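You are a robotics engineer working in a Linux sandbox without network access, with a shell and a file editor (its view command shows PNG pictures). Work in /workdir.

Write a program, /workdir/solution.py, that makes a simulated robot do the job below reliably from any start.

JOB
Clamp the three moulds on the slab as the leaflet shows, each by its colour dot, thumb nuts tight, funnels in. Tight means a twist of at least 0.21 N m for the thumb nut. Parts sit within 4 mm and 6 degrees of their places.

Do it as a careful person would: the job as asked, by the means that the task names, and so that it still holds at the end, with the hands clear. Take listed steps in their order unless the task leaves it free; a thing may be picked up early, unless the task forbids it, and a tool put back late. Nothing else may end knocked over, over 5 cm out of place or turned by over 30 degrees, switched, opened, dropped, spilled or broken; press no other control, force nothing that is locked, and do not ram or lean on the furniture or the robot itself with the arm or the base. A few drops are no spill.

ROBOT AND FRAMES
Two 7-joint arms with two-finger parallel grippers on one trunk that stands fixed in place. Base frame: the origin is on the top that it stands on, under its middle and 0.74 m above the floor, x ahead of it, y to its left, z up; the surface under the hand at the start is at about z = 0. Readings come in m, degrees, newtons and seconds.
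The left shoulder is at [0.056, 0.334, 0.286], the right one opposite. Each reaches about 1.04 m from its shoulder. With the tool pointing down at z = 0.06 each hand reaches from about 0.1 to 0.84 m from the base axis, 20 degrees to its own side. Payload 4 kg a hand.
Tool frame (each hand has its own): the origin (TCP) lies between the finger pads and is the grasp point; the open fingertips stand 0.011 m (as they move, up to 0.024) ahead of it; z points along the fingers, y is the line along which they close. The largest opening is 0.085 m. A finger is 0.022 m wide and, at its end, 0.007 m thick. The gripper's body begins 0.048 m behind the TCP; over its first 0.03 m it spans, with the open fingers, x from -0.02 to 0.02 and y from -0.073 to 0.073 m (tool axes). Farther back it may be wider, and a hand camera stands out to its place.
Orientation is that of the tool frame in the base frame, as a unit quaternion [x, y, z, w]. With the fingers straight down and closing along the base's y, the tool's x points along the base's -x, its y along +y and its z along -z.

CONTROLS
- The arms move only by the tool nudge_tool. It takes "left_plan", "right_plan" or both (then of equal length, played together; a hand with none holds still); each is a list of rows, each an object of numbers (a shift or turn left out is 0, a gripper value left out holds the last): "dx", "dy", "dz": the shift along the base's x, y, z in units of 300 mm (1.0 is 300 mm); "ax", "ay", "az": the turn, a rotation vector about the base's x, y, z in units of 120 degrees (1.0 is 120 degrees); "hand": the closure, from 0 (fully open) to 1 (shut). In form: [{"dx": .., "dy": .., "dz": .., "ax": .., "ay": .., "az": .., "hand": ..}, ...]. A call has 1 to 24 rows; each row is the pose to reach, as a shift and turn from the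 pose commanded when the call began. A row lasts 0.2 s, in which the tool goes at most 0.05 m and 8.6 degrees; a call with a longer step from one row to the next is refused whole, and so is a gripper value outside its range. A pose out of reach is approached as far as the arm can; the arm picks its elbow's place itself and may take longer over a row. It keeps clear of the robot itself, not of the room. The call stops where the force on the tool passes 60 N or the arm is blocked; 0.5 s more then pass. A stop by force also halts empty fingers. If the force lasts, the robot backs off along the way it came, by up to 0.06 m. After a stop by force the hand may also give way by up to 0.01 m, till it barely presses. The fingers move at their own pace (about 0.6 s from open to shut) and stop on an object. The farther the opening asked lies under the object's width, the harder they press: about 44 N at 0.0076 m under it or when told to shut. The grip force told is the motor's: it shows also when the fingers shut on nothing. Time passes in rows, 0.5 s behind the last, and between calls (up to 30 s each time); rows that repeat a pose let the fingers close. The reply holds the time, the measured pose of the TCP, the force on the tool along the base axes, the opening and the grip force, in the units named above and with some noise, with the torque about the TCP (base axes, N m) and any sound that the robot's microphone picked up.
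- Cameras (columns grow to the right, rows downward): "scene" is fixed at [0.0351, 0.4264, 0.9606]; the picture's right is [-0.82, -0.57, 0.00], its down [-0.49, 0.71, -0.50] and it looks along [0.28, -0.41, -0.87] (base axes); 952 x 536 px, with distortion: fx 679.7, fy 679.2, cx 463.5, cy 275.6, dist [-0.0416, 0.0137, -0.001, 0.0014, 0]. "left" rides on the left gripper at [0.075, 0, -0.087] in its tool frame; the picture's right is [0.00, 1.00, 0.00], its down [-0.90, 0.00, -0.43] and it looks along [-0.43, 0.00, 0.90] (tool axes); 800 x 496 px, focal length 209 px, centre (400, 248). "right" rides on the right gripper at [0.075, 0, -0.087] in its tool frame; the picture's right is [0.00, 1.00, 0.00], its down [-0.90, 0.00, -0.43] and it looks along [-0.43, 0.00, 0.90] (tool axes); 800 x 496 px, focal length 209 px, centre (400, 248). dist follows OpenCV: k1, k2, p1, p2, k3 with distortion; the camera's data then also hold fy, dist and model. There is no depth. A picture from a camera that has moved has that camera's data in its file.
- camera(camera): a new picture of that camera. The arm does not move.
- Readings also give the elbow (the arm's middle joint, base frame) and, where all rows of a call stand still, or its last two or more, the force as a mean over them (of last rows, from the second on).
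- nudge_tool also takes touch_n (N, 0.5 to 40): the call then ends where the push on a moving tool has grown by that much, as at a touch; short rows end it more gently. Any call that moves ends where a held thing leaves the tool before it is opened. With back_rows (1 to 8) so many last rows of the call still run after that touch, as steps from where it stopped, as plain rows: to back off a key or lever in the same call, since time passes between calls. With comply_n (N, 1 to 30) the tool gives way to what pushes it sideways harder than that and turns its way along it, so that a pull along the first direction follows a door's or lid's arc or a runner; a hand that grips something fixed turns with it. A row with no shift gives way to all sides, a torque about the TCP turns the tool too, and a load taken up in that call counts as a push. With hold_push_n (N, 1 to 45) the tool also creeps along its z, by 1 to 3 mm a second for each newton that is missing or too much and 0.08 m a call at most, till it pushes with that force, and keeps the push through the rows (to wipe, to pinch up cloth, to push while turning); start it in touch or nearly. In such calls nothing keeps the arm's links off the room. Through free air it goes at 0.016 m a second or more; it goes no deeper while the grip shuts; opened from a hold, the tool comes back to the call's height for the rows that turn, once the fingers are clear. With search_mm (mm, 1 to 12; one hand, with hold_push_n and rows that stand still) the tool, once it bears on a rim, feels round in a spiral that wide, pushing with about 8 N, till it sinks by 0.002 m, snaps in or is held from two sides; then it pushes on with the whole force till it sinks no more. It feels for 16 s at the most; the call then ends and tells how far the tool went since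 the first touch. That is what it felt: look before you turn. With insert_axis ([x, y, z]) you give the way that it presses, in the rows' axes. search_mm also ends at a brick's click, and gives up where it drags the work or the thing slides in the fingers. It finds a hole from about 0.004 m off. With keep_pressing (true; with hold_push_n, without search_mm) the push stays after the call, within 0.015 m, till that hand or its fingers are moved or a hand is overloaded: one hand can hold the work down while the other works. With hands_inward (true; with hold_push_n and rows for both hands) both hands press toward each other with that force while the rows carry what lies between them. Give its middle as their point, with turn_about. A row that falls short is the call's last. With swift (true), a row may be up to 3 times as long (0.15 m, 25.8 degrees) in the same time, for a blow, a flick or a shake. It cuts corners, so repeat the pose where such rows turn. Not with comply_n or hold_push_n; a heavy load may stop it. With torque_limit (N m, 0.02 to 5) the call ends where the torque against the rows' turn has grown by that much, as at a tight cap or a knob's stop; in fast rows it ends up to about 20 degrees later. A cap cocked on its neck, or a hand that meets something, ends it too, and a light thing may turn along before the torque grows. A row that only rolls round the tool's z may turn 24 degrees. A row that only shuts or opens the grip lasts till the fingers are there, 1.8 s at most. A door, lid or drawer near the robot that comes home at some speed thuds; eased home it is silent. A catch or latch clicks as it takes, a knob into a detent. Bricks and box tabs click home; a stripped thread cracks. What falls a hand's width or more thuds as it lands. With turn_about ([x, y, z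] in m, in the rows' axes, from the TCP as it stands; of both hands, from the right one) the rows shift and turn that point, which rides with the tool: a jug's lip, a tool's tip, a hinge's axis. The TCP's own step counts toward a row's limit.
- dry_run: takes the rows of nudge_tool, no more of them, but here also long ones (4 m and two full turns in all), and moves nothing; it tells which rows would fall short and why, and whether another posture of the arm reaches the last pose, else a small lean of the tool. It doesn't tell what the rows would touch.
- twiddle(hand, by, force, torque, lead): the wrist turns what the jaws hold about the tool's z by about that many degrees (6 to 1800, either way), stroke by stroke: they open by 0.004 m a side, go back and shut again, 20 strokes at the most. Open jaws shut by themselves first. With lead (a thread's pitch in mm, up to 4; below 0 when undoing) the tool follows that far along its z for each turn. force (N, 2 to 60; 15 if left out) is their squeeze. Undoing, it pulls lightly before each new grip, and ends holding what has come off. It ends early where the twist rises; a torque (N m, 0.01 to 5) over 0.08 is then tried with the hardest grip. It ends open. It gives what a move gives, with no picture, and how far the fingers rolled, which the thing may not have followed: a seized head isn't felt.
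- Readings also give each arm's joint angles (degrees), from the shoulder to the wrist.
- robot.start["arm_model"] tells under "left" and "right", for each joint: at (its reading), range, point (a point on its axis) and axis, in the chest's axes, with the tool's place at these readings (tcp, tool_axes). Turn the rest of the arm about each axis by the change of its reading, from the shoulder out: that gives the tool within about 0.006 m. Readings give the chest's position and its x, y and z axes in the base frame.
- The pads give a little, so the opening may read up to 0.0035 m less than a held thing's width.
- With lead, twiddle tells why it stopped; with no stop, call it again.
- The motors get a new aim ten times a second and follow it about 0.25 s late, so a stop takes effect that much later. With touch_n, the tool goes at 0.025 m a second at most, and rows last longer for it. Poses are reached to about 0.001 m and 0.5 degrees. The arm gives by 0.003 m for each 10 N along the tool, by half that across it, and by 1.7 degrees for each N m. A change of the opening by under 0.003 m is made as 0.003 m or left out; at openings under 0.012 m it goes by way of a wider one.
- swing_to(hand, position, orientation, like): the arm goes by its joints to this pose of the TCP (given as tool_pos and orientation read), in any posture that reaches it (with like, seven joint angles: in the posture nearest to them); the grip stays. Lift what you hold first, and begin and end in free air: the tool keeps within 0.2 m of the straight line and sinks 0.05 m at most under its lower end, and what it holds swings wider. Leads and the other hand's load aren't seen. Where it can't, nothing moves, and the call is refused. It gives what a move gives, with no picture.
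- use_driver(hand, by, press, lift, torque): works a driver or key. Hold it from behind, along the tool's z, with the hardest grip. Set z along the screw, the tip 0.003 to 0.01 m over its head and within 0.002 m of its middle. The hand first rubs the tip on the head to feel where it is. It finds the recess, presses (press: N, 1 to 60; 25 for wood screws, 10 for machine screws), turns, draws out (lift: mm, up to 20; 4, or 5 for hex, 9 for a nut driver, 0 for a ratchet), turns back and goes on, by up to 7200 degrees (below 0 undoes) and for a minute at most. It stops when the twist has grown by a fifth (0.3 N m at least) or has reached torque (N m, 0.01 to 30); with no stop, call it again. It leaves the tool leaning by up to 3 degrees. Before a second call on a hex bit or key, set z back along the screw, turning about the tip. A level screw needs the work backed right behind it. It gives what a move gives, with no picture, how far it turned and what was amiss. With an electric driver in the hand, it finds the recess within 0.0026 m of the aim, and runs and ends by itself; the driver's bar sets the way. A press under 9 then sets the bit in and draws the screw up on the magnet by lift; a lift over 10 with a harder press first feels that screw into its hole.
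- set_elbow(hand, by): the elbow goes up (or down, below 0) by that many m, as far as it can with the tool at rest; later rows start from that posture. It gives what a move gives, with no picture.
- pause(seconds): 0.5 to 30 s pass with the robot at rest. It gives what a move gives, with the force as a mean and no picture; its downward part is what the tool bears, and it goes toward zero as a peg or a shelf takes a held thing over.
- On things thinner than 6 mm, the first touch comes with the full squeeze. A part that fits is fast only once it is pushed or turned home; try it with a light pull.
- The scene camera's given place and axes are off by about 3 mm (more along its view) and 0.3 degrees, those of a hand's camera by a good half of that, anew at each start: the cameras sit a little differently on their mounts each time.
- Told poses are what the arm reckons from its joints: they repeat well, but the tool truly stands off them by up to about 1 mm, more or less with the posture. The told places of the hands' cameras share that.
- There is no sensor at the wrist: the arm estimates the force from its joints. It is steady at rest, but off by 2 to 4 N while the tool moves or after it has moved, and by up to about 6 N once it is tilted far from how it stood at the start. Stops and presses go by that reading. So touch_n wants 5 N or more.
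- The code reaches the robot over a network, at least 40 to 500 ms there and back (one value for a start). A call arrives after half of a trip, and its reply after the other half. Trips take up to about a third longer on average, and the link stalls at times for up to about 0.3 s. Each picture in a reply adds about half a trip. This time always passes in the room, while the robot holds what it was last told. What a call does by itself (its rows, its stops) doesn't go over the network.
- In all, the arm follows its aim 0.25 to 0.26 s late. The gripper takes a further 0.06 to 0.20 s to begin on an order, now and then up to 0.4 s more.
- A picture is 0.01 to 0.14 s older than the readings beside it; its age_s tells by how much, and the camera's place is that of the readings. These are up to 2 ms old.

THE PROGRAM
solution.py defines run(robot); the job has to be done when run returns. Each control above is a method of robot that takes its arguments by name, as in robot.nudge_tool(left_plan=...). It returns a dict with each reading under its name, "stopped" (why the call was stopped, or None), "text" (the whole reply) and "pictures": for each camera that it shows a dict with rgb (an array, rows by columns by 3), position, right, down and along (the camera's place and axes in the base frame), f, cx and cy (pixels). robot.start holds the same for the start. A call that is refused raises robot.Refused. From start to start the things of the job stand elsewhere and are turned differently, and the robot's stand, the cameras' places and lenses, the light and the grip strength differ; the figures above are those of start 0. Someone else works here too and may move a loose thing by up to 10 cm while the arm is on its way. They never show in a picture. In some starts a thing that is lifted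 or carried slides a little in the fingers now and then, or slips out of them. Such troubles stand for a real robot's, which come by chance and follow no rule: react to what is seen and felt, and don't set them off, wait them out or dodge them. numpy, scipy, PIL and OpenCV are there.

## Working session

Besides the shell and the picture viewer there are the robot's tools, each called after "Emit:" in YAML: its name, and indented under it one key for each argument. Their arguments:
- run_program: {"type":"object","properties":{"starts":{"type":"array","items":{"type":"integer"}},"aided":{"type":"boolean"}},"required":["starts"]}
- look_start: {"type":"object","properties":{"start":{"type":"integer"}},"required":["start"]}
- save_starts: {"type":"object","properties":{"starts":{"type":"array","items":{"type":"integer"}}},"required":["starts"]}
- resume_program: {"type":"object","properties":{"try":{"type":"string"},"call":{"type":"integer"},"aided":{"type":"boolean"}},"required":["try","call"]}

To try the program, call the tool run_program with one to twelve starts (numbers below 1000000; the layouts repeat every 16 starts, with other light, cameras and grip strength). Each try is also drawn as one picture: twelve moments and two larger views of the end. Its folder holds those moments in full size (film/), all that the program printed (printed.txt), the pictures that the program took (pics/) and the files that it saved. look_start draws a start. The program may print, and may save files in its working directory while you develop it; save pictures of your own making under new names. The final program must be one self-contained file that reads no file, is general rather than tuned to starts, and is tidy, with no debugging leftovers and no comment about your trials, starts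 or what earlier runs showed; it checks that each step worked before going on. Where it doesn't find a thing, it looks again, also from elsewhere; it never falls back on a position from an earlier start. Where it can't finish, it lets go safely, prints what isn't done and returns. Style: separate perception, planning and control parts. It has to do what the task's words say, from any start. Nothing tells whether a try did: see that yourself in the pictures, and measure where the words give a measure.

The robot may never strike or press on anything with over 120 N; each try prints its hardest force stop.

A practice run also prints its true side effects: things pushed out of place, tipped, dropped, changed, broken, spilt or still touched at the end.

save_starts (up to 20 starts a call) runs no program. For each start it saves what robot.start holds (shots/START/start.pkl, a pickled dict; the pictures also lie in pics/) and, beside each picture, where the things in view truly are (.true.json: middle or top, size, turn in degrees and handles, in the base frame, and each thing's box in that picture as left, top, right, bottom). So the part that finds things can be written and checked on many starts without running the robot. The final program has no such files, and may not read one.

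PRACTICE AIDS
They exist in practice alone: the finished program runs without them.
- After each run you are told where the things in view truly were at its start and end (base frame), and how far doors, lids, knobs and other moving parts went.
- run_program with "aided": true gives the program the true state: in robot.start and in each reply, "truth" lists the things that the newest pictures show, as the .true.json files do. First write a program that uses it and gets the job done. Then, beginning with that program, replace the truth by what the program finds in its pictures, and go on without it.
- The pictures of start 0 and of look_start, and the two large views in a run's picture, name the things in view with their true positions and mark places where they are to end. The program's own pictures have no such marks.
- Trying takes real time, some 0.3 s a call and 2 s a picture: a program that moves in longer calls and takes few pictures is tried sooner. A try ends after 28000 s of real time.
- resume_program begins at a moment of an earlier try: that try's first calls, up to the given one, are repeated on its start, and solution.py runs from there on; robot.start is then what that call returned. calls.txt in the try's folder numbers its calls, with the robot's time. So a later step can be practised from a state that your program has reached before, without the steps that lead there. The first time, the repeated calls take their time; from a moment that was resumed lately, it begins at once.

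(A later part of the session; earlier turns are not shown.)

```bash
cd /workdir && wc -l src/*.py dev/*.py && cat src/00_header.py src/10_geometry.py src/20_parts.py
```

```text
    13 src/00_header.py
   158 src/10_geometry.py
   297 src/20_parts.py
   187 src/30_perception.py
   310 src/35_detection.py
   129 src/36_fallen.py
   163 src/38_bench.py
   224 src/40_planning.py
   174 src/45_transfers.py
   124 src/50_control.py
   285 src/60_skills.py
    49 src/70_job.py
    26 dev/basic.py
    74 dev/collect.py
     3 dev/data.py
    32 dev/drops.py
    22 dev/exp1.py
    27 dev/hooks.py
    41 dev/kin0.py
    36 dev/lib.py
    69 dev/measure.py
    19 dev/rect.py
   122 dev/shapes_dev.py
    18 dev/table.py
     9 dev/tile.py
     7 dev/truth.py
  2618 total
"""Clamp three moulds on the slab: frame, blocks, covers, bar, thumb nuts, funnels."""

import copy
import itertools
from dataclasses import dataclass, field, replace
from functools import cached_property

import cv2
import numpy as np
from scipy import ndimage
from scipy.sparse.csgraph import shortest_path
from scipy.spatial.transform import Rotation

# ============================================================================
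# Geometry: poses are 4 x 4 matrices, lengths are metres, angles are degrees
# ============================================================================

X, Y, Z = np.eye(3)


def pose(position=(0, 0, 0), rotation=np.eye(3)):
    matrix = np.eye(4)
    matrix[:3, :3], matrix[:3, 3] = rotation, position
    return matrix


def shift(x=0.0, y=0.0, z=0.0):
    return pose((x, y, z))


def turn(axis, degrees):
    return pose(rotation=Rotation.from_rotvec(np.radians(degrees) * unit(axis)).as_matrix())


def unit(vector):
    vector = np.asarray(vector, float)
    return vector / np.maximum(np.linalg.norm(vector, axis=-1, keepdims=True), 1e-12)


def inverse(matrix):
    return pose(-matrix[:3, :3].T @ matrix[:3, 3], matrix[:3, :3].T)


def apply(matrix, points):
    return np.asarray(points, float) @ matrix[:3, :3].T + matrix[:3, 3]


def twist(step):
    """The pose for six numbers: a shift and a rotation vector in radians."""
    return pose(step[:3], Rotation.from_rotvec(step[3:]).as_matrix())


def difference(start, end):
    """The shift and the rotation vector (degrees) from one pose to another, in base axes."""
    rotation = Rotation.from_matrix(end[:3, :3] @ start[:3, :3].T)
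    return end[:3, 3] - start[:3, 3], rotation.as_rotvec(degrees=True)


def between(start, end, share):
    offset, rotation = difference(start, end)
    turned = Rotation.from_rotvec(share * rotation, degrees=True).as_matrix()
    return pose(start[:3, 3] + share * offset, turned @ start[:3, :3])


def distance(first, second):
    return float(np.linalg.norm(first[:3, 3] - second[:3, 3]))


def angle(first, second):
    return float(np.degrees(np.arccos(np.clip(unit(first) @ unit(second), -1, 1))))


def yaw_of(matrix):
    return float(np.degrees(np.arctan2(matrix[1, 0], matrix[0, 0])))


def tilt_of(matrix):
    return angle(matrix[:3, 2], Z)


def along(axis, position=(0, 0, 0)):
    """A pose whose z lies on the given axis, reached from upright by the shortest turn."""
    hinge = np.cross(Z, axis)
    return pose(position) @ turn(hinge if np.linalg.norm(hinge) > 1e-9 else X, angle(Z, axis))


DOWN = turn(Y, 180)


class Solid:
    """A box, or a cylinder along its z, used for hiding and for clearance."""

    def __init__(self, place, half, is_round=False):
        self.place, self.half, self.is_round = place, np.asarray(half, float), is_round

    @classmethod
    def box(cls, xs, ys, zs):
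        spans = np.array([xs, ys, zs], float)
        return cls(pose(spans.mean(1)), np.abs(spans[:, 1] - spans[:, 0]) / 2)

    @classmethod
    def rod(cls, start, end, radius):
        start, end = np.array(start, float), np.array(end, float)
        half = (radius, radius, np.linalg.norm(end - start) / 2)
        return cls(along(end - start, (start + end) / 2), half, True)

    def moved(self, matrix):
        return Solid(matrix @ self.place, self.half, self.is_round)

    def local(self, points):
        return (points - self.place[:3, 3]) @ self.place[:3, :3]

    def gap(self, points):
        """The signed distance of points from the surface."""
        local = np.abs(self.local(points))
        if self.is_round:
            over = np.stack([np.hypot(local[..., 0], local[..., 1]), local[..., 2]], -1) - self.half[1:]
        else:
            over = local - self.half
        return np.linalg.norm(np.maximum(over, 0), axis=-1) + np.minimum(over.max(-1), 0)

    def hides(self, eye, points, grow=0.0):
        """Whether the solid, grown by a margin, lies between the eye and each point."""
        start, half = self.local(eye), self.half + grow
        ray = self.local(points) - start
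        ray[np.abs(ray) < 1e-9] = 1e-9
        first, second = (-half - start) / ray, (half - start) / ray
        enter, leave = np.minimum(first, second), np.maximum(first, second)
        if self.is_round:
            square = (ray[:, :2] ** 2).sum(1)
            middle = -(ray[:, :2] @ start[:2]) / square
            reach = middle ** 2 - (start[:2] @ start[:2] - half[0] ** 2) / square
            reach = np.sign(reach) * np.sqrt(np.abs(reach))
            enter[:, :2], leave[:, :2] = (middle - reach)[:, None], (middle + reach)[:, None]
        return np.maximum(enter.max(1), 0) < np.minimum(leave.min(1), 1)

    def corners(self):
        if self.is_round:
            ring = circle(1.0, 12)[:, :2]
            points = [(x, y, z) for x, y in ring for z in (-1, 1)]
        else:
            points = list(itertools.product((-1, 1), repeat=3))
        return apply(self.place, np.array(points) * self.half)

    def surface(self, spacing):
        """Rows of a point on the surface and its outward normal, which is as long as its patch is large."""
        def cuts(half):
            count = int(np.clip(round(2 * half / spacing), 1, 24))
            return (2 * np.arange(count) + 1 - count) * half / count

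        rows = []
        if self.is_round:
            (radius, _, half), ring = self.half, circle(1.0, 14)
            for z in cuts(half):
                rows.append(np.hstack([radius * ring + z * Z, ring * 4 * np.pi * radius * half / len(cuts(half)) / 14]))
            for side, share in itertools.product((-1, 1), (0.5, 0.87)):
                rows.append(np.hstack([share * radius * ring + side * half * Z, np.tile(side * np.pi * radius ** 2 / 28 * Z, (14, 1))]))
        for axis, side in itertools.product(range(3), () if self.is_round else (-1, 1)):
            lines = [[side * half] if index == axis else cuts(half) for index, half in enumerate(self.half)]
            points = np.array(list(itertools.product(*lines)))
            area = 4 * self.half.prod() / self.half[axis] / len(points)
            rows.append(np.hstack([points, np.tile(side * area * np.eye(3)[axis], (len(points), 1))]))
        rows = np.vstack(rows)
        return np.hstack([apply(self.place, rows[:, :3]), rows[:, 3:] @ self.place[:3, :3].T])


def circle(radius, count):
    turns = np.linspace(0, 2 * np.pi, count, endpoint=False)
    return radius * np.stack([np.cos(turns), np.sin(turns), 0 * turns], 1)


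# ============================================================================
# The parts and the robot's body
# ============================================================================

COLOURS = ("pink", "blue", "yellow")
SLAB_TOP, FRAME_FOOT, STUD_TOP, STUD_X = 0.0203, 0.022, 0.090, 0.122
PITCH = 0.060  # between pockets, dots and funnel holes
STATIONS = (-PITCH, 0.0, PITCH)
DOT_Y = -0.041
RAIL, POST = 0.012, 0.046
BLOCK, PIN, COVER, BAR, HOLDER = 0.0237, 0.006, 0.022, 0.012, 0.027
BAR_TOP = FRAME_FOOT + POST + BAR
NUT, SPOUT, FUNNEL = 0.017, 0.016, 0.044
LEAFLET_BOARD = shift(y=-0.096) @ turn(X, 60)


def span(length, middle=0.0):
    return middle - length / 2, middle + length / 2


class Shape:
    """A part's rigid form: its sharp edges, its turned profiles and the solids that fill it."""

    def __init__(self, size):
        self.size = np.array(size)
        self.solids, self.profiles = [], []
        self.edges = np.zeros((0, 13))  # point, tangent, both faces' normals, drawn on a face

    def add_edge(self, points, tangents, first, second, on_face=False):
        columns = tuple(np.broadcast_arrays(points, tangents, first, second))
        flags = np.full((len(points), 1), float(on_face))
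        self.edges = np.vstack([self.edges, np.hstack(columns + (flags,))])

    def add_line(self, start, end, first, second):
        length = np.linalg.norm(end - start)
        shares = np.linspace(0.002 / length, 1 - 0.002 / length, int(np.clip(length / 0.003, 2, 50)))
        self.add_edge(start + shares[:, None] * (end - start), unit(end - start), first, second)

    def add_box(self, xs, ys, zs, hollow=False, footless=False):
        """The edges of a block or, if hollow, of a pocket that goes right through."""
        spans = (xs, ys, zs)
        for axis, i, j in itertools.product(range(3), (0, 1), (0, 1)):
            if (hollow and axis == 2) or (footless and axis != 2 and j == 0):
                continue
            a, b = [other for other in range(3) if other != axis]
            ends = np.zeros((2, 3))
            ends[:, axis], ends[:, a], ends[:, b] = spans[axis], spans[a][i], spans[b][j]
            first = np.eye(3)[a] * (2 * i - 1) * (-1 if hollow else 1)
            self.add_line(*ends, first, np.eye(3)[b] * (2 * j - 1))

    def add_block(self, xs, ys, zs, footless=False):
        self.add_box(xs, ys, zs, footless=footless)
        self.solids.append(Solid.box(xs, ys, zs))

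    def add_hole(self, centre, radius, facing=Z):
        ring = circle(1.0, 16)
        self.add_edge(np.array(centre) + radius * ring, np.cross(Z, ring), facing, -ring, True)

    @cached_property
    def surface(self):
        """Patches of the outer surface, as Solid.surface gives them."""
        rows = np.vstack([solid.surface(0.007) for solid in self.solids])
        just_outside = rows[:, :3] + 0.0005 * unit(rows[:, 3:])
        return rows[np.min([solid.gap(just_outside) for solid in self.solids], 0) > 0]

    @cached_property
    def corners(self):
        return np.vstack([solid.corners() for solid in self.solids])

    def squeezed(self, axis, width):
        """The shape of a soft part that is pressed to a width along one of its axes."""
        scale, shape = np.where(np.arange(3) == axis, width / self.size, 1), copy.copy(self)
        shape.edges = np.hstack([self.edges[:, :3] * scale, self.edges[:, 3:]])
        shape.solids = [Solid(self.solids[0].place, self.solids[0].half * scale)] + self.solids[1:]
        return shape

    def outline(self, eye):
        """Rows of point, tangent, way out of the material and on-face flag, as seen from the eye."""
        point, tangent, first, second, on_face = np.split(self.edges, [3, 6, 9, 12], axis=1)
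        view = unit(eye - point)
        facing_first, facing_second = (first * view).sum(1), (second * view).sum(1)
        shown = np.where(on_face[:, 0] > 0, facing_first > 0.2, facing_first * facing_second < 0)
        rows = [np.hstack([point, tangent, np.where(on_face > 0, second, first + second), on_face])[shown]]
        for profile, centre in self.profiles:
            rows += [flanks(low, high, centre, eye) for low, high in zip(profile, profile[1:])]
        rows = np.vstack(rows)
        for solid in self.solids:
            rows = rows[~solid.hides(eye, rows[:, :3], -0.0003)]
        return rows


def flanks(low, high, centre, eye):
    """The two lines along which the eye grazes a cone, given by (radius, height) at both ends."""
    (outward, upward), offset = unit([high[1] - low[1], low[0] - high[0]]), eye - centre
    count = min(int(np.linalg.norm(high - low) / 0.002), 12)
    if outward < 0.1 or count < 2:
        return np.zeros((0, 10))
    cosine = (low[0] - upward * (offset[2] - low[1]) / outward) / max(np.hypot(*offset[:2]), 1e-6)
    if abs(cosine) > 0.98:
        return np.zeros((0, 10))
    rows = []
    for side in (-1, 1):
        bearing = np.arctan2(offset[1], offset[0]) + side * np.arccos(cosine)
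        radial = np.array([np.cos(bearing), np.sin(bearing), 0])
        start, end = (centre + radius * radial + height * Z for radius, height in (low, high))
        rest = np.r_[unit(end - start), outward * radial + upward * Z, 0]
        rows += [np.r_[start + share * (end - start), rest] for share in np.linspace(0.1, 0.9, count)]
    return np.array(rows)


def slab_shape():
    shape = Shape((0.310, 0.110, SLAB_TOP))
    shape.add_block(span(0.310), span(0.110), (0, SLAB_TOP))
    for x in STATIONS:
        shape.add_hole((x, DOT_Y, SLAB_TOP), 0.0079)
    for x in (-STUD_X, STUD_X):
        shape.solids.append(Solid.rod((x, 0, SLAB_TOP), (x, 0, STUD_TOP), 0.004))
    return shape


def frame_shape():
    shape = Shape((0.276, 0.054, POST))
    length, width = 0.0512, 0.0432  # of a pocket
    shape.add_box(span(0.276), span(0.0542), (0, RAIL))
    for x in STATIONS:
        shape.add_box(span(length, x), span(width), (0, RAIL), hollow=True)
    for side in (-1, 1):
        shape.add_block(span(0.0262, side * STUD_X), span(0.0321), (RAIL, POST), footless=True)
        shape.add_hole((side * STUD_X, 0, POST), 0.0044)
        shape.solids += [
            Solid.box(span(0.276), (side * width / 2, side * 0.027), (0, RAIL)),
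            Solid.box(span(PITCH - length, side * PITCH / 2), span(0.054), (0, RAIL)),
            Solid.box((side * (PITCH + length / 2), side * 0.138), span(0.054), (0, RAIL))]
    return shape


def plank_shape(length, width, height, holes=(), radius=0.0):
    shape = Shape((length, width, height))
    shape.add_block(span(length), span(width), (0, height))
    for x in holes:
        shape.add_hole((x, 0, height), radius)
    return shape


def block_shape():
    shape = plank_shape(0.0502, 0.0422, BLOCK)
    for side in (-1, 1):
        foot = np.array([side * 0.0185, side * 0.0145, BLOCK])
        shape.solids.append(Solid.rod(foot, foot + PIN * Z, 0.003))
    return shape


def nut_shape():
    shape = Shape((0.031, 0.0285, NUT))
    ring = circle(1.0, 48)
    ring *= 0.0148 + 0.0011 * np.cos(6 * np.arctan2(ring[:, 1:2], ring[:, :1]))
    tangents = unit(np.roll(ring, -1, 0) - np.roll(ring, 1, 0))
    for height, facing in ((0.0048, -Z), (NUT, Z)):
        shape.add_edge(ring + height * Z, tangents, facing, np.cross(tangents, Z))
    shape.add_hole((0, 0, NUT), 0.0042)
    shape.solids += [Solid.rod((0, 0, 0.0048), (0, 0, NUT), 0.0137), Solid.rod((0, 0, 0), (0, 0, 0.0048), 0.008)]
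    return shape


def funnel_shape():
    shape = Shape((0.036, 0.036, FUNNEL))
    profile = np.array([(0.0042, 0), (0.0042, SPOUT), (0.009, SPOUT), (0.009, 0.018), (0.018, 0.032), (0.018, FUNNEL)])
    shape.profiles.append((profile, np.zeros(3)))
    for before, corner, after, count in (((0, 0), *profile[:2], 10), (*profile[1:4], 20),
                                         (*profile[3:6], 40), (*profile[4:6], (0, FUNNEL), 40)):
        ring = circle(1.0, count)
        normals = [unit((b[1] - a[1]) * ring + (a[0] - b[0]) * Z) for a, b in ((before, corner), (corner, after))]
        shape.add_edge(corner[0] * ring + corner[1] * Z, np.cross(Z, ring), *normals)
    shape.solids += [Solid.rod((0, 0, low), (0, 0, high), radius) for low, high, radius in (
        (0, SPOUT, 0.0042), (SPOUT, 0.025, 0.009), (0.025, 0.032, 0.0135), (0.032, FUNNEL, 0.018))]
    return shape


def leaflet_shape():
    """A board that leans back on its stand; it faces the way of -y."""
    shape = Shape((0.420, 0.193, 0.265))
    corners = apply(LEAFLET_BOARD, [(-0.21, 0, 0), (0.21, 0, 0), (0.21, 0.305, 0), (-0.21, 0.305, 0)])
    for start, end in zip(corners, np.roll(corners, -1, 0)):
        shape.add_line(start, end, LEAFLET_BOARD[:3, 2], unit((start + end) / 2 - corners.mean(0)))
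    shape.edges[:, -1] = 1
    shape.solids += [Solid.box(span(0.420), (0, 0.305), (-0.006, 0)).moved(LEAFLET_BOARD),
                     Solid.box(span(0.420), span(0.193), (0, 0.004)), Solid.box(span(0.36), (-0.01, 0.03), (0, 0.14))]
    return shape


SHAPES = {
    "slab": slab_shape(),
    "frame": frame_shape(),
    "block": block_shape(),
    "cover": plank_shape(0.0501, 0.0421, COVER, (0,), 0.007),
    "bar": plank_shape(0.276, 0.0322, BAR, STATIONS + (-STUD_X, STUD_X), 0.0046),
    "holder": plank_shape(0.170, 0.0441, HOLDER, STATIONS, 0.0047),
    "nut": nut_shape(),
    "funnel": funnel_shape(),
    "leaflet": leaflet_shape(),
}


@dataclass(eq=False)
class Thing:
    """A part on the bench; the origin of its pose is the middle of its foot."""

    kind: str
    pose: np.ndarray
    colour: str = ""
    fitted: bool = False  # it is in its place in the assembly
    pressed: Shape | None = None  # its shape while the fingers deform it

    @property
    def shape(self):
        return self.pressed or SHAPES[self.kind]

    @property
    def name(self):
        return f"{self.colour} {self.kind}".strip()

    @property
    def material(self):
        return self.colour or {"frame": "wood", "holder": "wood", "bar": "brown"}.get(self.kind, "grey")

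    @property
    def middle(self):
        return apply(self.pose, self.shape.size[2] / 2 * Z)

    def solids(self):
        return [solid.moved(self.pose) for solid in self.shape.solids]


ROUND, SOFT = ("nut", "funnel"), ("block", "cover")
LYING_TILT = 65.5  # of a funnel that rests on its spout and its cup
# The turns that give each part's stable ways to lie: upright, on a side, upside down.
RESTS = {kind: [np.eye(4)] for kind in SHAPES}
RESTS.update(dict.fromkeys(SOFT, [np.eye(4), turn(X, 90), turn(Y, 90), turn(X, 180)]))
RESTS.update(bar=[np.eye(4), turn(X, 90)], nut=[np.eye(4), turn(Y, 90), turn(Y, 180)],
             funnel=[np.eye(4), turn(Y, LYING_TILT), turn(Y, 180)])


def resting(kind, rotation):
    """The pose of a part that is turned so and rests on the table with its middle over the origin."""
    shape = SHAPES[kind]
    place = rotation @ shift(z=-shape.size[2] / 2)
    return shift(z=-apply(place, shape.corners)[:, 2].min()) @ place


TRUNK = [Solid.rod((0, 0, 0), (0, 0, 0.055), 0.052), Solid.rod((0, 0, 0), (0, 0, 0.08), 0.04),
         Solid.box((-0.11, 0.08), span(0.065), (0.075, 0.115)), Solid.rod((0, 0, 0.1), (-0.16, 0, 0.72), 0.02),
         Solid.box((-0.19, -0.06), span(0.28), (0.72, 0.92))]
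CAMERA_MOUNT = shift(0.075, 0, -0.087) @ turn(Y, -25.5) @ turn(Z, 90)
FULL_OPENING = 0.0853
FINGER_WIDTH = 0.022


def finger_reach(opening):
    """How far the fingertips stand ahead of the tool's origin; they swing on 57 mm links."""
    return -0.0325 + np.sqrt(0.0572 ** 2 - (opening / 2 - 0.005) ** 2)


def hand_balls(opening):
    """Rows of centre and radius, in the tool frame, that cover the gripper and its camera."""
    tip, half = finger_reach(opening), opening / 2
    balls = [(0, y, -0.069, 0.022) for y in (-0.018, 0, 0.018)]
    balls += [(0, 0, z, 0.04) for z in (-0.12, -0.15, -0.19, -0.23, -0.27)]
    balls += [(0.079, 0, -0.098, 0.022), (0.05, 0, -0.113, 0.01), (-0.042, 0, -0.1, 0.024)]
    balls += [(0.058, y, -0.152, 0.024) for y in (-0.028, 0, 0.028)]
    for side in (-1, 1):
        for back, thickness in ((0.001, 0.007), (0.008, 0.010), (0.016, 0.011), (0.026, 0.011), (0.036, 0.011)):
            balls += [(x, side * (half + y), tip - back, 0.001)
                      for x in (-0.01, -0.0033, 0.0033, 0.01) for y in (0.001, thickness - 0.001)]
        knuckle = np.array([half + 0.009, tip - 0.049])
        for share in (0, 0.33, 0.67, 1):
            y, z = (1 - share) * knuckle + share * np.array([0.015, -0.075])
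            balls += [(x, side * y, z, 0.011) for x in (-0.009, 0.009)]
            y, z = (1 - share) * (knuckle + [0.012, -0.003]) + share * np.array([0.064, -0.08])
            balls.append((0, side * y, z, 0.013))
    return np.array(balls)


def hand_solids(opening):
    """The parts of the gripper that stand in its camera's view, in the tool frame."""
    tip, half = finger_reach(opening), opening / 2
    solids = [Solid.box(span(0.062), span(0.08), (-0.2, -0.065)), Solid.box(span(0.026), span(0.05), (-0.07, -0.048))]
    for side in (-1, 1):
        solids += [Solid.box(span(FINGER_WIDTH), (side * half, side * (half + 0.008)), (tip - 0.04, tip)),
                   Solid.box(span(0.016), (side * half, side * (half + 0.013)), (tip - 0.045, tip - 0.015))]
        knuckle = np.array([0, side * (half + 0.009), tip - 0.047])
        for start, end, width in ((knuckle, (0, side * 0.012, -0.08), 0.041),
                                  (knuckle + [0, side * 0.012, -0.002], (0, side * 0.066, -0.085), 0.03)):
            link = Solid.rod(start, end, 0.01)
            solids.append(Solid(link.place, (width / 2, 0.01, link.half[2] + 0.007)))
    return solids
```

```bash
cd /workdir && cat src/30_perception.py
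```

```text
# ============================================================================
# Perception: pictures, colours and the fit of a part's outline
# ============================================================================

# Each material's tint: the logarithms of red and of blue over green.
TINTS = {"table": (-0.24, -0.22), "grey": (-0.01, -0.01), "wood": (0.22, -0.39), "brown": (0.36, -0.34),
         "yellow": (0.26, -1.1), "pink": (0.62, 0.25), "blue": (-0.72, 0.3), "teal": (-0.55, -0.07)}
MATERIALS = list(TINTS)
BRASS = [MATERIALS.index(name) for name in ("yellow", "wood")]
UNSEEN = 255


class View:
    """A picture from a hand's camera, with its place and the robot's parts that block it."""

    def __init__(self, picture, place, tool, blockers):
        self.place, self.tool, self.blockers = place, tool, blockers
        self.focal, self.centre = picture["f"], np.array([picture["cx"], picture["cy"]]) - 0.5
        self.image = cv2.GaussianBlur(picture["rgb"].astype(np.float32), (0, 0), 0.6)
        soft = cv2.GaussianBlur(self.image, (0, 0), 0.6) + 4
        tint, tints = np.log(soft[..., ::2] / soft[..., 1:2]), np.array(list(TINTS.values()), np.float32)
        table, self.table_level = tints[0], 90.0
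        for radius in (0.16, 0.08):
            near = np.linalg.norm(tint[::4, ::4] - table, axis=2) < radius
            if near.sum() > 300:
                table, self.table_level = np.median(tint[::4, ::4][near], 0), np.median(soft[::4, ::4, 1][near])
        self.labels = ((tint + tints[0] - table) @ tints.T - (tints ** 2).sum(1) / 2).argmax(2).astype(np.uint8)

    @property
    def eye(self):
        return self.place[:3, 3]

    def depth(self, points):
        return (points - self.eye) @ self.place[:3, 2]

    def project(self, points):
        local = (points - self.eye) @ self.place[:3, :3]
        return self.focal * local[..., :2] / np.maximum(local[..., 2:], 1e-3) + self.centre

    def shows(self, points, solids=(), grow=0.0015):
        """Whether each point is in the picture, with neither the robot nor a solid before it."""
        pixels = self.project(points)
        shown = (self.depth(points) > 0.03) & ((pixels > 3) & (pixels < np.array(self.image.shape[1::-1]) - 4)).all(1)
        for solid in itertools.chain(self.blockers, solids):
            if shown.any():
                shown[shown] = ~solid.hides(self.eye, points[shown], grow)
        return shown

    def colours(self, pixels):
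        return cv2.remap(self.image, pixels.astype(np.float32), None, cv2.INTER_CUBIC, borderMode=cv2.BORDER_REPLICATE)

    @cached_property
    def open_labels(self):
        """The labels, with UNSEEN wherever the robot hides the table."""
        height, width = self.labels.shape
        pixels = np.stack(np.meshgrid(np.arange(1.5, width, 4), np.arange(1.5, height, 4)), -1)
        rays = np.dstack([(pixels - self.centre) / self.focal, np.ones(pixels.shape[:2])]) @ self.place[:3, :3].T
        ground = self.eye + rays * (self.eye[2] / np.maximum(-rays[..., 2:], 0.15))
        shown = self.shows(ground.reshape(-1, 3), grow=0.003).reshape(ground.shape[:2]).astype(np.uint8)
        return np.where(cv2.resize(shown, (width, height), interpolation=cv2.INTER_NEAREST), self.labels, UNSEEN)

    def labels_at(self, points, labels=None):
        labels = self.open_labels if labels is None else labels
        return cv2.remap(labels, self.project(points).astype(np.float32), None, cv2.INTER_NEAREST, borderValue=UNSEEN)

    def is_made_of(self, material, pixels):
        columns, rows = np.moveaxis(np.clip(np.rint(pixels), 0, np.array(self.labels.shape[::-1]) - 1).astype(int), -1, 0)
        return self.labels[rows, columns] == MATERIALS.index(material)


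class Trace:
    """A thing's outline as some views should show it, with the edges found across each of its points."""

    STEP = 0.25  # pixels between the samples across the outline

    def __init__(self, views, thing, solids, reach):
        self.offsets = np.arange(-reach, reach + self.STEP, self.STEP)
        parts = [self.sample(view, thing, solids) for view in views]
        self.points, self.slopes, self.contrast, self.strength, self.inside = (np.concatenate(part) for part in zip(*parts))
        self.view_index = np.repeat(np.arange(len(views)), [len(part[0]) for part in parts])

    def sample(self, view, thing, solids):
        rows = thing.shape.outline(apply(inverse(thing.pose), view.eye))
        rows = rows[view.shows(apply(thing.pose, rows[:, :3]), solids)]
        if not len(rows):
            return (np.zeros((0, 3)),) * 2 + (np.zeros((0, len(self.offsets))),) * 3
        points, rotation = apply(thing.pose, rows[:, :3]), thing.pose[:3, :3]
        pixels = view.project(points)
        rates = (view.project(points[:, None] + 1e-5 * np.eye(3)) - pixels[:, None]) / 1e-5
        normals = unit(np.einsum("ni,nij->nj", rows[:, 3:6] @ rotation.T, rates))[:, ::-1] * [1, -1]
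        slopes = np.einsum("nij,nj->ni", rates, normals)
        outward = np.where((slopes * (rows[:, 6:9] @ rotation.T)).sum(1, keepdims=True) < 0, -1, 1)
        normals, slopes = normals * outward, slopes * outward

        def across(extra):
            return pixels[:, None] + (self.offsets + extra)[:, None] * normals[:, None]

        inner, outer = view.colours(across(-0.5)), view.colours(across(0.5))
        contrast = np.linalg.norm(outer - inner, axis=2)
        relative = contrast / ((inner + outer).mean(2) / 2 + 25)
        inside = view.is_made_of(thing.material, across(-1.5)) | view.is_made_of(thing.material, across(-2.5))
        outside = ~view.is_made_of(thing.material, across(2.5)) | (rows[:, 9:] > 0)
        strength = relative / (relative + 0.12) * (0.25 + inside * (0.4 + 0.35 * outside))
        return points, slopes, contrast, strength, inside

    def rates(self, frame):
        """Pixels by which each point crosses its edge for a shift along and a turn about a frame's axes."""
        return np.hstack([self.slopes @ frame[:3, :3], np.cross(self.points - frame[:3, 3], self.slopes) @ frame[:3, :3]])

    def search(self, rates, spread):
        """The step, within about twice the spread, that lays the outline on the strongest edges."""
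        random = np.random.default_rng(0)
        pick = slice(None, None, len(rates) // 200 + 1)
        rates, rows = rates[pick], np.arange(len(rates[pick]))
        steps = random.standard_normal((2400, 6)) * spread * np.linspace(0, 1.3, 2400)[:, None] ** 0.3
        for blur in (2.0, 1.2, 0.6, 0.3):
            strength = ndimage.gaussian_filter1d(self.strength[pick], blur / self.STEP, axis=1)
            index = np.clip(np.rint((steps @ rates.T - self.offsets[0]) / self.STEP), 0, len(self.offsets) - 1)
            score = strength[rows, index.astype(int)].mean(1) - 0.002 * ((steps / spread) ** 2).sum(1)
            best = steps[np.argsort(-score)[:30]]
            scatter = np.linalg.cholesky(np.linalg.inv(rates.T @ rates / len(rates) / (0.4 * blur) ** 2 + np.diag(4 / spread ** 2)))
            steps = np.vstack([best, np.repeat(best, 30, 0) + random.standard_normal((900, 6)) @ scatter.T])
        return best[0]

    def edges(self, width):
        """Each point's offset to its nearest clear edge, and that edge's weight."""
        peaks = (self.contrast == ndimage.maximum_filter1d(self.contrast, 5, axis=1)) * self.strength
        peaks = peaks * np.exp(-0.5 * (self.offsets / width) ** 2)
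        rows, index = np.arange(len(peaks)), peaks[:, 2:-2].argmax(1) + 2
        before, at, after = (self.contrast[rows, index + step] for step in (-2, 0, 2))
        fine = np.clip((before - after) / np.minimum(2 * (before - 2 * at + after), -1e-6), -0.5, 0.5)
        return self.offsets[index] + 2 * self.STEP * fine, self.strength[rows, index]

    def solve(self, rates, spread, drift, width):
        """The robust least-squares step towards the edges, and its covariance; drift is the step so far."""
        offsets, weights = self.edges(width)
        step = np.zeros(len(spread))
        for _ in range(5):
            trust = weights ** 2 / (1 + ((offsets - rates @ step) / (0.6 * width)) ** 2) ** 2 / 0.4 ** 2
            covariance = np.linalg.inv(rates.T @ (rates * trust[:, None]) + np.diag(spread ** -2.0))
            step = covariance @ (rates.T @ (trust * offsets) - drift / spread ** 2)
        return step, covariance

    def agreement(self):
        """The share of the outline that lies on an edge, with the thing's colour inside it."""
        offsets, weights = self.edges(1.0)
        return float(((np.abs(offsets) < 1.1) & (weights > 0.2)).mean())


@dataclass
class Fit:
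    pose: np.ndarray
    agreement: float = 0.0
    points: int = 0
    errors: np.ndarray = field(default_factory=lambda: np.full(6, np.inf))
    cautious: np.ndarray = None  # the pose moved only in the ways that the view shows well


def spread_of(x, y, z, about_x, about_y, about_z):
    """Standard deviations along and about a frame's axes, from millimetres and degrees."""
    return np.r_[np.array([x, y, z]) / 1000, np.radians([about_x, about_y, about_z])]


def fit_outline(views, thing, solids, spread, frame=None):
    """Fit a thing to the views, moving it along and about a frame's axes (by default the base's, at its middle)."""
    trial = replace(thing)
    frame = pose(thing.middle) if frame is None else frame
    radius = np.linalg.norm(thing.shape.size) / 2
    nearest = max(min(np.linalg.norm(view.eye - thing.middle) for view in views), 0.08)
    wide = np.clip(2.2 * (spread[:3].max() + radius * spread[3:].max()) * views[0].focal / nearest, 4, 30)
    drift = np.zeros(6)
    for reach, width in ((wide, None), (5, None), (3, 1.2), (3, 0.8), (3, 0.6)):
        trace = Trace(views, trial, solids, reach)
        if len(trace.points) < 8:
            return Fit(thing.pose)
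        rates = trace.rates(frame)
        if width is None:
            step = trace.search(rates, spread if reach == wide else np.minimum(spread, spread_of(1, 1, 1, 2, 2, 2)))
        else:
            step, covariance = trace.solve(rates, spread, drift, width)
        drift += step
        trial.pose = frame @ twist(drift) @ inverse(frame) @ thing.pose
    prior = np.diag((spread / 2.5) ** 2)
    cautious = frame @ twist(prior @ np.linalg.solve(prior + 20 * covariance, drift)) @ inverse(frame) @ thing.pose
    return Fit(trial.pose, trace.agreement(), len(trace.points), np.sqrt(np.diag(covariance)), cautious)
```

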